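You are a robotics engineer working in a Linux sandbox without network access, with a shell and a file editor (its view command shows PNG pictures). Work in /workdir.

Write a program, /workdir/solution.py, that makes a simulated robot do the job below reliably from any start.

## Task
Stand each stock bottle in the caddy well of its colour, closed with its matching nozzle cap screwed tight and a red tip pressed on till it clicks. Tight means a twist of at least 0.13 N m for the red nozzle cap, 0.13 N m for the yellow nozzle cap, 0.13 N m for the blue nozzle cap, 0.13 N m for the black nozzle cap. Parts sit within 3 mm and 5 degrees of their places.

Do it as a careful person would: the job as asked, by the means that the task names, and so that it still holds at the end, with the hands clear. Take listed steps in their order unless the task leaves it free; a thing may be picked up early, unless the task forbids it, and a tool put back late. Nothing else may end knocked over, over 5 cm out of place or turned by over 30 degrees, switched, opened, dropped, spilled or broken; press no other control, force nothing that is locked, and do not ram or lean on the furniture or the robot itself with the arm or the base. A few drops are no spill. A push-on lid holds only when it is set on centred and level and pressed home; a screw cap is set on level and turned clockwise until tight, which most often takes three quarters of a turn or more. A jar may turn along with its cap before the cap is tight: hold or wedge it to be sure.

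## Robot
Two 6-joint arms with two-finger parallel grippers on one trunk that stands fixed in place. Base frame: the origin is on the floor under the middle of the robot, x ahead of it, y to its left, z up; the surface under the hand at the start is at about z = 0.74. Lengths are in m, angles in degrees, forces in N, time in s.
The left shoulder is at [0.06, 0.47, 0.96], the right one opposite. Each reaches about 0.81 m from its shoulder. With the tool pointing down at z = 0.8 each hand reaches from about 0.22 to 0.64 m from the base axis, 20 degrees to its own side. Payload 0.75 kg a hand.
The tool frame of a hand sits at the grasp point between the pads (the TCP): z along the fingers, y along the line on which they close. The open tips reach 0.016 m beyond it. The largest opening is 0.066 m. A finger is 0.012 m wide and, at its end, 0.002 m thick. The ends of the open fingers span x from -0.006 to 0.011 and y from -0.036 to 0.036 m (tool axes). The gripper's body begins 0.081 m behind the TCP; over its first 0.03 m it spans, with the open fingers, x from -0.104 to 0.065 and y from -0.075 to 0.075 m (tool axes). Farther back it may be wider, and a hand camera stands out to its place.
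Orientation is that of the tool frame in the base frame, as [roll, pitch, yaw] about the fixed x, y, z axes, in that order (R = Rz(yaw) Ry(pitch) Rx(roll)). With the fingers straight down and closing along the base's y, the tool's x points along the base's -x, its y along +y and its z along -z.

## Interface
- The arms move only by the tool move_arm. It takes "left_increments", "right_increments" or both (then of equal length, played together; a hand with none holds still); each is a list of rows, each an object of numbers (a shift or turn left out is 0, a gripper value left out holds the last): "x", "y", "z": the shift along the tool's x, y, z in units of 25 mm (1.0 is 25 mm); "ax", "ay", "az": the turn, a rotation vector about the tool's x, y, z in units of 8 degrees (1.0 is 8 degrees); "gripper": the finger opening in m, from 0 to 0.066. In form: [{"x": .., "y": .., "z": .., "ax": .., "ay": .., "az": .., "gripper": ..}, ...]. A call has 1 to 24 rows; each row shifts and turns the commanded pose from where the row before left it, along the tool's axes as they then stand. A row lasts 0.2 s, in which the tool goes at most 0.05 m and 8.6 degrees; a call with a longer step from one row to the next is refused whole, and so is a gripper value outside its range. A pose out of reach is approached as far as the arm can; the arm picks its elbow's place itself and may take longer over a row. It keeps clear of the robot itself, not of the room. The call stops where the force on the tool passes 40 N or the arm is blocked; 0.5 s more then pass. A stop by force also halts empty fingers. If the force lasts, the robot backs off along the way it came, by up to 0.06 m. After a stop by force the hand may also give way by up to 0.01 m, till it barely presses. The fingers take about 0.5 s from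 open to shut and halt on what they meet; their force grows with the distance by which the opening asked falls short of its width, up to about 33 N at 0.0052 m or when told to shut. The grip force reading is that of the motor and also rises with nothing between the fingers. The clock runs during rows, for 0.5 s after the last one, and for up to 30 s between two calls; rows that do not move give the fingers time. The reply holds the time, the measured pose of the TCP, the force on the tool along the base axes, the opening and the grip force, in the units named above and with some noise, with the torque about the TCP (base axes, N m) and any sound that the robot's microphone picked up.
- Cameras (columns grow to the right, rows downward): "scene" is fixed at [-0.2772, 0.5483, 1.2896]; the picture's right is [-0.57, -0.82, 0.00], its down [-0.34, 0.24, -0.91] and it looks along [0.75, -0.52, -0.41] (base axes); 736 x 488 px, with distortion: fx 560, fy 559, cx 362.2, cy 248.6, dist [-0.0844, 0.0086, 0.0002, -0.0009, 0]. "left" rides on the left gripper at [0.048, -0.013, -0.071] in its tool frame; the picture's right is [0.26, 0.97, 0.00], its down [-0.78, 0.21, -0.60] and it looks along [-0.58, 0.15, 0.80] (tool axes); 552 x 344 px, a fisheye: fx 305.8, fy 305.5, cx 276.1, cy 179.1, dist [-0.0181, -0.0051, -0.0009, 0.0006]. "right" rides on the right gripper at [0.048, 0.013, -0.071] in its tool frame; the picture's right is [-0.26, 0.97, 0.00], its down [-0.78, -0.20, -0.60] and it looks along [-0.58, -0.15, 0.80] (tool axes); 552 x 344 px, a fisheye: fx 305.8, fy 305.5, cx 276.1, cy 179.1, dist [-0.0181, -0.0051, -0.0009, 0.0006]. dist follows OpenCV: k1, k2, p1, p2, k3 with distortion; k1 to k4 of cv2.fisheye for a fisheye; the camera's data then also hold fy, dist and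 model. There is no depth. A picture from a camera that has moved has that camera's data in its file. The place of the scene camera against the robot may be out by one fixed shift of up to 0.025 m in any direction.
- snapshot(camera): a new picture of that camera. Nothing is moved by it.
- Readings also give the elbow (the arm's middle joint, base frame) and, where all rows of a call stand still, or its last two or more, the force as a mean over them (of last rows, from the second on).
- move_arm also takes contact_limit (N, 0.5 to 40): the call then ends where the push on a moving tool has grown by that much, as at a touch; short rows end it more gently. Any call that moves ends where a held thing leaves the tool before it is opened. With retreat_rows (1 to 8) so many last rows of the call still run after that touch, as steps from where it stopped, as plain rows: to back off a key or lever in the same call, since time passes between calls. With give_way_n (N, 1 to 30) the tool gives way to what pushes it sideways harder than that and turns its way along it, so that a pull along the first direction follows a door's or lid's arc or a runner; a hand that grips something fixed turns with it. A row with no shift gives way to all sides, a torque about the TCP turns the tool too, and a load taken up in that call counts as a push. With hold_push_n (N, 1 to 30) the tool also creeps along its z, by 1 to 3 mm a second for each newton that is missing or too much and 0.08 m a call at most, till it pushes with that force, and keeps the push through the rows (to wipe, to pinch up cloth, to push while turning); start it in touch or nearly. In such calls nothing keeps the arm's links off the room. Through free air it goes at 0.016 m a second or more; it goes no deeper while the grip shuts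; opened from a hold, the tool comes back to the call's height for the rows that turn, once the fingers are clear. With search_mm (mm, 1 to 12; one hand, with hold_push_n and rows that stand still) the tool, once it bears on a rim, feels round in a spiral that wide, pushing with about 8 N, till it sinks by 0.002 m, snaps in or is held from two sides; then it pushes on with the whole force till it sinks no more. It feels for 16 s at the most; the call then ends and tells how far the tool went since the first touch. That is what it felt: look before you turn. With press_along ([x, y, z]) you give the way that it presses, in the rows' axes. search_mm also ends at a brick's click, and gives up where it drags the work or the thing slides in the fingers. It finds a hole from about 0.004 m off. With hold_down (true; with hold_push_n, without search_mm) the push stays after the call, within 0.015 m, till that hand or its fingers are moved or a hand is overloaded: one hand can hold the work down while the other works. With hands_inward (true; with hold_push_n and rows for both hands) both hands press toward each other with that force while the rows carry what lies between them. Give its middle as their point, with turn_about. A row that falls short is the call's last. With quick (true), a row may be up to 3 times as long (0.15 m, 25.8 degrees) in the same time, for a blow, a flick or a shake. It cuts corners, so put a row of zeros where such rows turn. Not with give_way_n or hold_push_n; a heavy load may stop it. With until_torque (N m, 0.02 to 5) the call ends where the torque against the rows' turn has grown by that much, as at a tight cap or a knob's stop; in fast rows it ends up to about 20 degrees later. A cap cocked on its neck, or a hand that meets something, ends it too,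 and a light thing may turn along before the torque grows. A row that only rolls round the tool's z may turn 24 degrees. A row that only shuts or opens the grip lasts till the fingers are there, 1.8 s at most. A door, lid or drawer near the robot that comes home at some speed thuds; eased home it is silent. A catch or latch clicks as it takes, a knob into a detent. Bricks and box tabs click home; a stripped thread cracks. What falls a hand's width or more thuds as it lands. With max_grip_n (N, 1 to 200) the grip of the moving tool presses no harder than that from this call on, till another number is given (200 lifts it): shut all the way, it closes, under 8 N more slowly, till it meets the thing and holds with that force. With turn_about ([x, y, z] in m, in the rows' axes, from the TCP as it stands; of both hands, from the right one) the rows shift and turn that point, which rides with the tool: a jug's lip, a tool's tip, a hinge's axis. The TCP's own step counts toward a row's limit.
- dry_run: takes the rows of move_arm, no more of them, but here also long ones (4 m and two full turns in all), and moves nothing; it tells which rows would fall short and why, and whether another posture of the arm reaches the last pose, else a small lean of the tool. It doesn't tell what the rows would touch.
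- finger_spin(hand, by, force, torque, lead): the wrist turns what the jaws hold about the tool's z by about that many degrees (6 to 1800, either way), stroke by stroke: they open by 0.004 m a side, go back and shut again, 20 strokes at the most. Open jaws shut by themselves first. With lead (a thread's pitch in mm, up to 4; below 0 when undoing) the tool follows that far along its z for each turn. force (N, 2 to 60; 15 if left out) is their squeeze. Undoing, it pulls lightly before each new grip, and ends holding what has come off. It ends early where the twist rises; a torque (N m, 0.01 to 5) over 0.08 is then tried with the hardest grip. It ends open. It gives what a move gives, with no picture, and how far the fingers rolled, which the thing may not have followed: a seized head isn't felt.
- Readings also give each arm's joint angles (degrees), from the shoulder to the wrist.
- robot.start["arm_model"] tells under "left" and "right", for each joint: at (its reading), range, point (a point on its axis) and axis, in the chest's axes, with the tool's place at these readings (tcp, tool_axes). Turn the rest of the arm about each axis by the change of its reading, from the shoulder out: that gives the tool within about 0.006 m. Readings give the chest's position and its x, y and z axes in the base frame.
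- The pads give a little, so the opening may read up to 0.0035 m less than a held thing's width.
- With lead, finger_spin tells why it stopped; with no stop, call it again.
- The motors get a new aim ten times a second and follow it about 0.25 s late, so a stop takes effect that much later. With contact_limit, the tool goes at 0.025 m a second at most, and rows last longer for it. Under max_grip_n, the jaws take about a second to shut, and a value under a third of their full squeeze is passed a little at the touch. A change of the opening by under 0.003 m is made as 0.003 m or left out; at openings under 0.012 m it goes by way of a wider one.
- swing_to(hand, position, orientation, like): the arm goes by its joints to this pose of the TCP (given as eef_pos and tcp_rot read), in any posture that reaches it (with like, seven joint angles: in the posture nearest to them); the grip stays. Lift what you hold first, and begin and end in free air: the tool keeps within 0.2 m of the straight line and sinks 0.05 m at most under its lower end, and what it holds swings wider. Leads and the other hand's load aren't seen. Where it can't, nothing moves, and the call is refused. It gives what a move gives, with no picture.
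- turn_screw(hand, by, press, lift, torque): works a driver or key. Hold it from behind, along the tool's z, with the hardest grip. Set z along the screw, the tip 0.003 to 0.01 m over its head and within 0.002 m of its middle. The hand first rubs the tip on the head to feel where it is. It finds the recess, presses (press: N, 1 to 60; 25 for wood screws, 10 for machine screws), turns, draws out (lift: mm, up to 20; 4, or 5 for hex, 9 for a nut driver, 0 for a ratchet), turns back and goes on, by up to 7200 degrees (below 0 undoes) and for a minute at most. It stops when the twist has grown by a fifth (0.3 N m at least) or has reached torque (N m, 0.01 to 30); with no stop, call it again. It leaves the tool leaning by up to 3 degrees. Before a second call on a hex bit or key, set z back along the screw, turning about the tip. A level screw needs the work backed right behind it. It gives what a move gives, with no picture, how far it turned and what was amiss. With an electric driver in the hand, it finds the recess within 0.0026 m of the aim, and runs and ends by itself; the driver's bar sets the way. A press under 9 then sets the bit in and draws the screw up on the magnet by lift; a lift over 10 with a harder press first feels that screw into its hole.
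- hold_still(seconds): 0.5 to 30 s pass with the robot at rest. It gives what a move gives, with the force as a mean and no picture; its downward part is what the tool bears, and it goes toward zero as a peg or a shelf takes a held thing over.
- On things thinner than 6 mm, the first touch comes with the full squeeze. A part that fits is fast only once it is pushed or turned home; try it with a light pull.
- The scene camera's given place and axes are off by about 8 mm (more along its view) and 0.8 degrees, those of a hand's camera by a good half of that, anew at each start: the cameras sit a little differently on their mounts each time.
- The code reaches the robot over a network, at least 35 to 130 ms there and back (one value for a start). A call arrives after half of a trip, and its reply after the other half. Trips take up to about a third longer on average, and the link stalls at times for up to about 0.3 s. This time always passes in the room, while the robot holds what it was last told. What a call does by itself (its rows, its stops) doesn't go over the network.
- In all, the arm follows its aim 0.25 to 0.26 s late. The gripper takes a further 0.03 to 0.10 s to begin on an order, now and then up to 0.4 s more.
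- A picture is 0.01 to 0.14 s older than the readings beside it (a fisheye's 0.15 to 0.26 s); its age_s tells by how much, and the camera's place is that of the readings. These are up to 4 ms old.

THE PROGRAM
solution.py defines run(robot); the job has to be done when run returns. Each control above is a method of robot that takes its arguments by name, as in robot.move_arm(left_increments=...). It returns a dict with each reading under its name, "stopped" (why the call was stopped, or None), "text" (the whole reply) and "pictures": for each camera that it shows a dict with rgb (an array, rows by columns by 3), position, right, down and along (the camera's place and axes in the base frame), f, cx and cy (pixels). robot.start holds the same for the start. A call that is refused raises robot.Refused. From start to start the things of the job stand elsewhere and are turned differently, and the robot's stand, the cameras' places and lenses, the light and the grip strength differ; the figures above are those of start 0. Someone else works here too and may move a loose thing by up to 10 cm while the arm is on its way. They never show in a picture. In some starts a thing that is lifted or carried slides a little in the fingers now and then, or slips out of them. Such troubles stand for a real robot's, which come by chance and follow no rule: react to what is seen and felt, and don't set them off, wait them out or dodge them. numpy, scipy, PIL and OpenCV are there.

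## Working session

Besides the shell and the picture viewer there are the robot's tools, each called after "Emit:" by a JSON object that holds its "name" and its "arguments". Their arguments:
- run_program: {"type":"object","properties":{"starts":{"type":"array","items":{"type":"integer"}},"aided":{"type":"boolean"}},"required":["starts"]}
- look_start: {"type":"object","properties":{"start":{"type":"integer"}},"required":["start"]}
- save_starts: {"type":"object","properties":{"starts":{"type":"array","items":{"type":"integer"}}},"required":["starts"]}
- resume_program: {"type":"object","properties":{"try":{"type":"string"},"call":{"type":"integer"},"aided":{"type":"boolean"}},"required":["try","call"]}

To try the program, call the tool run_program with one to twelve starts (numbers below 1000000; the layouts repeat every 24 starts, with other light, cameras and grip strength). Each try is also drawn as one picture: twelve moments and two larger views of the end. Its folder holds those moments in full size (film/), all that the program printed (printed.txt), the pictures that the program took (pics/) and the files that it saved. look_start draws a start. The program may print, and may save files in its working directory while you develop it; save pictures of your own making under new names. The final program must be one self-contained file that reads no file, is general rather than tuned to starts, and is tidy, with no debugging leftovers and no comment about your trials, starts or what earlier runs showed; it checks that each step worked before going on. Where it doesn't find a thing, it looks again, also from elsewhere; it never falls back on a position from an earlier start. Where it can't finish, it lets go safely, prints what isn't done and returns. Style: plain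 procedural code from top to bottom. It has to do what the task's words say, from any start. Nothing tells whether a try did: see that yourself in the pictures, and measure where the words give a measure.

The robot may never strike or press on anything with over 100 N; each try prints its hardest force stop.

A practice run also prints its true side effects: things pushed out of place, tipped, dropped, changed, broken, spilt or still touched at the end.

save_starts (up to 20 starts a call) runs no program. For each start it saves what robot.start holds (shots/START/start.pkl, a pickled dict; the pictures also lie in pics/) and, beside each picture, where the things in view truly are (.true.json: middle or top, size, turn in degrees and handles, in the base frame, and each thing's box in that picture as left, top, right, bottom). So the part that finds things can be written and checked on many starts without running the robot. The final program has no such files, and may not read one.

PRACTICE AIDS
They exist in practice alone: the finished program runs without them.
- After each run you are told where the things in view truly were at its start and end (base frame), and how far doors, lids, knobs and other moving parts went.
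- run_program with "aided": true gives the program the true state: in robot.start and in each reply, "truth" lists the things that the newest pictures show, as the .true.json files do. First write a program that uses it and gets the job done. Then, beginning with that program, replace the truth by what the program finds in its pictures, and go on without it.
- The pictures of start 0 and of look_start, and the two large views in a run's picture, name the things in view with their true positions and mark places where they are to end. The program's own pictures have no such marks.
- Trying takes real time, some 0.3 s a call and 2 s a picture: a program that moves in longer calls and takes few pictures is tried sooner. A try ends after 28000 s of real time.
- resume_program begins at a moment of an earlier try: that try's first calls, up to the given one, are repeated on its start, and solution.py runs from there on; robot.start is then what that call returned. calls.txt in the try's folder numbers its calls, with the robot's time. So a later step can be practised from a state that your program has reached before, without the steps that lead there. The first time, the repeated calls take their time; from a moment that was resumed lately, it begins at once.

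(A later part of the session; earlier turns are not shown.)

View /workdir/v/last270.png

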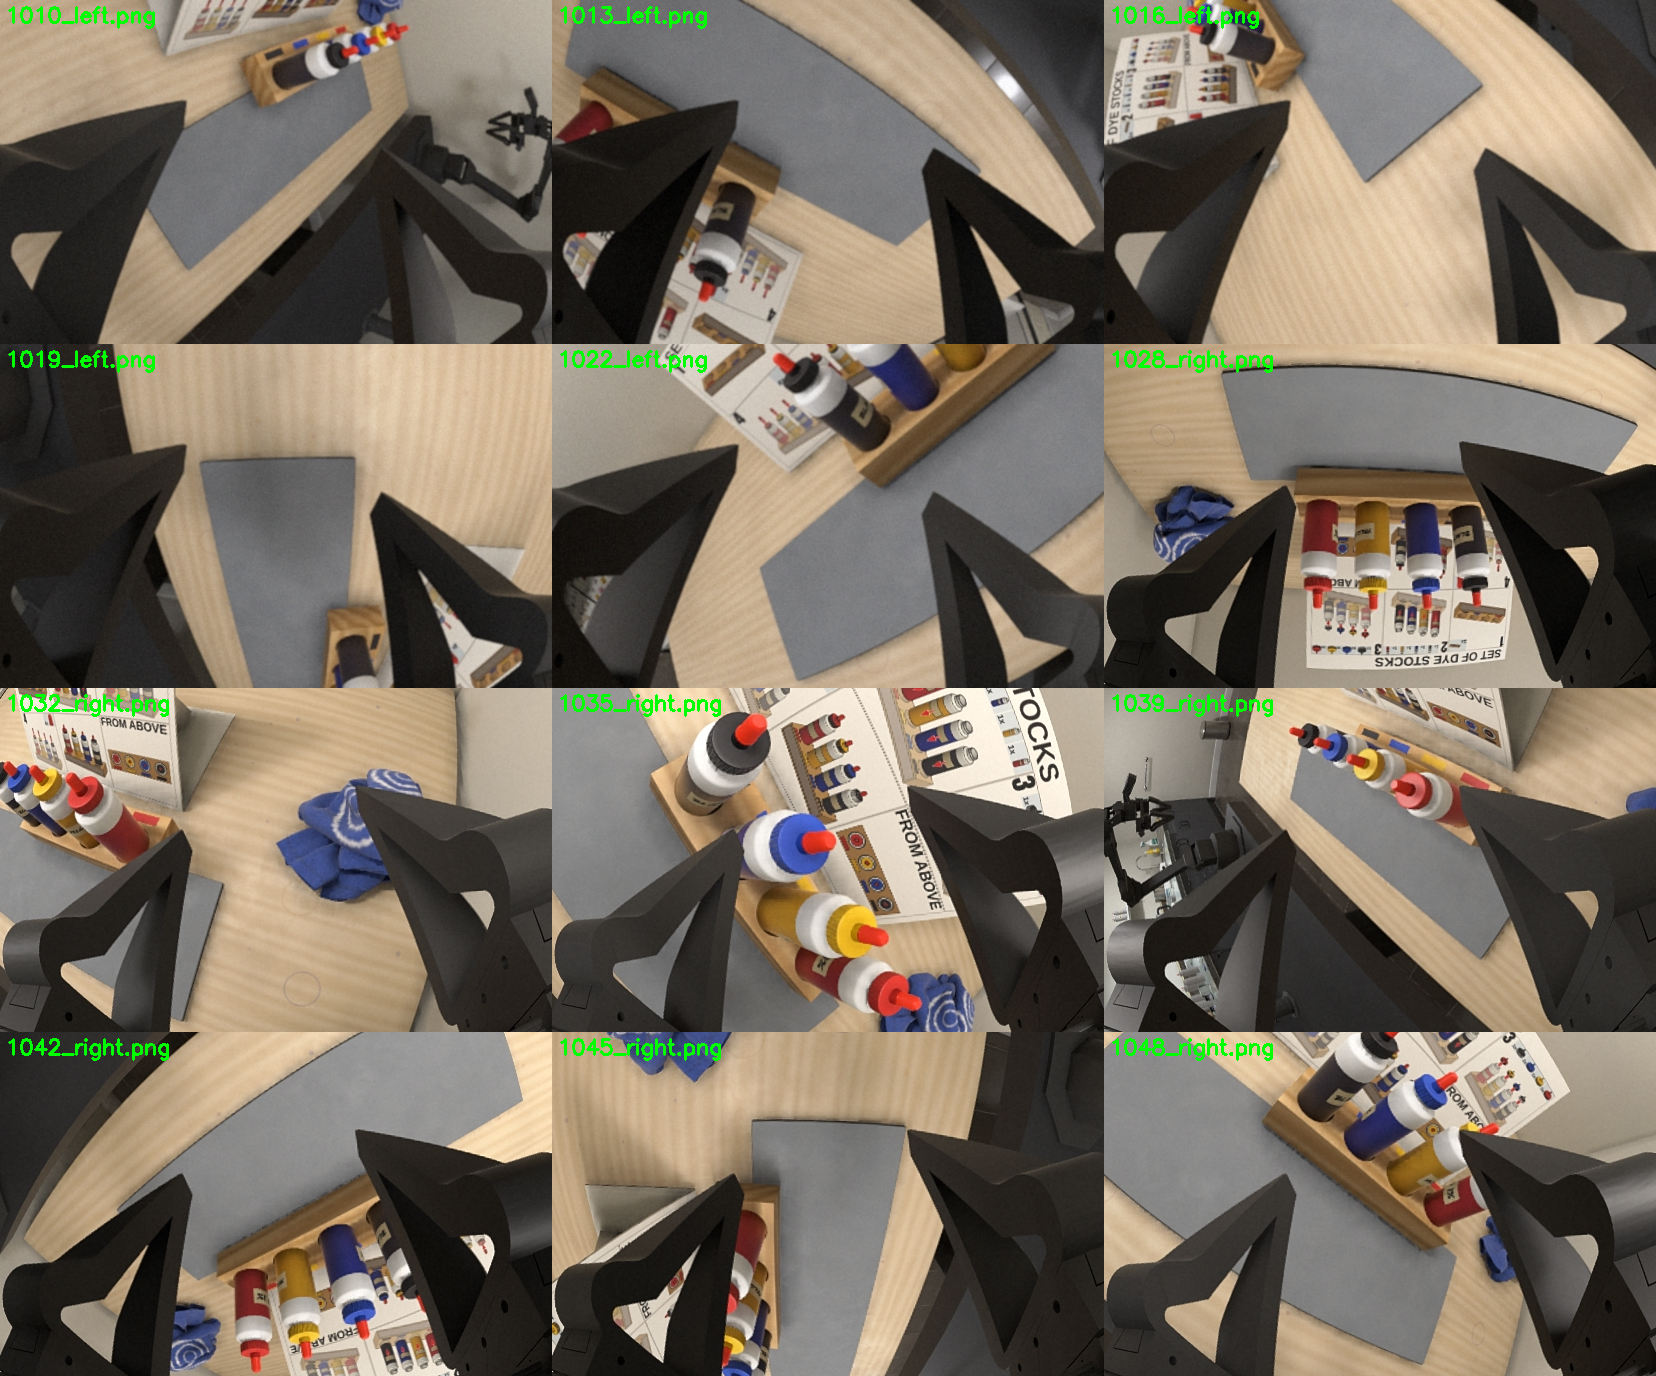

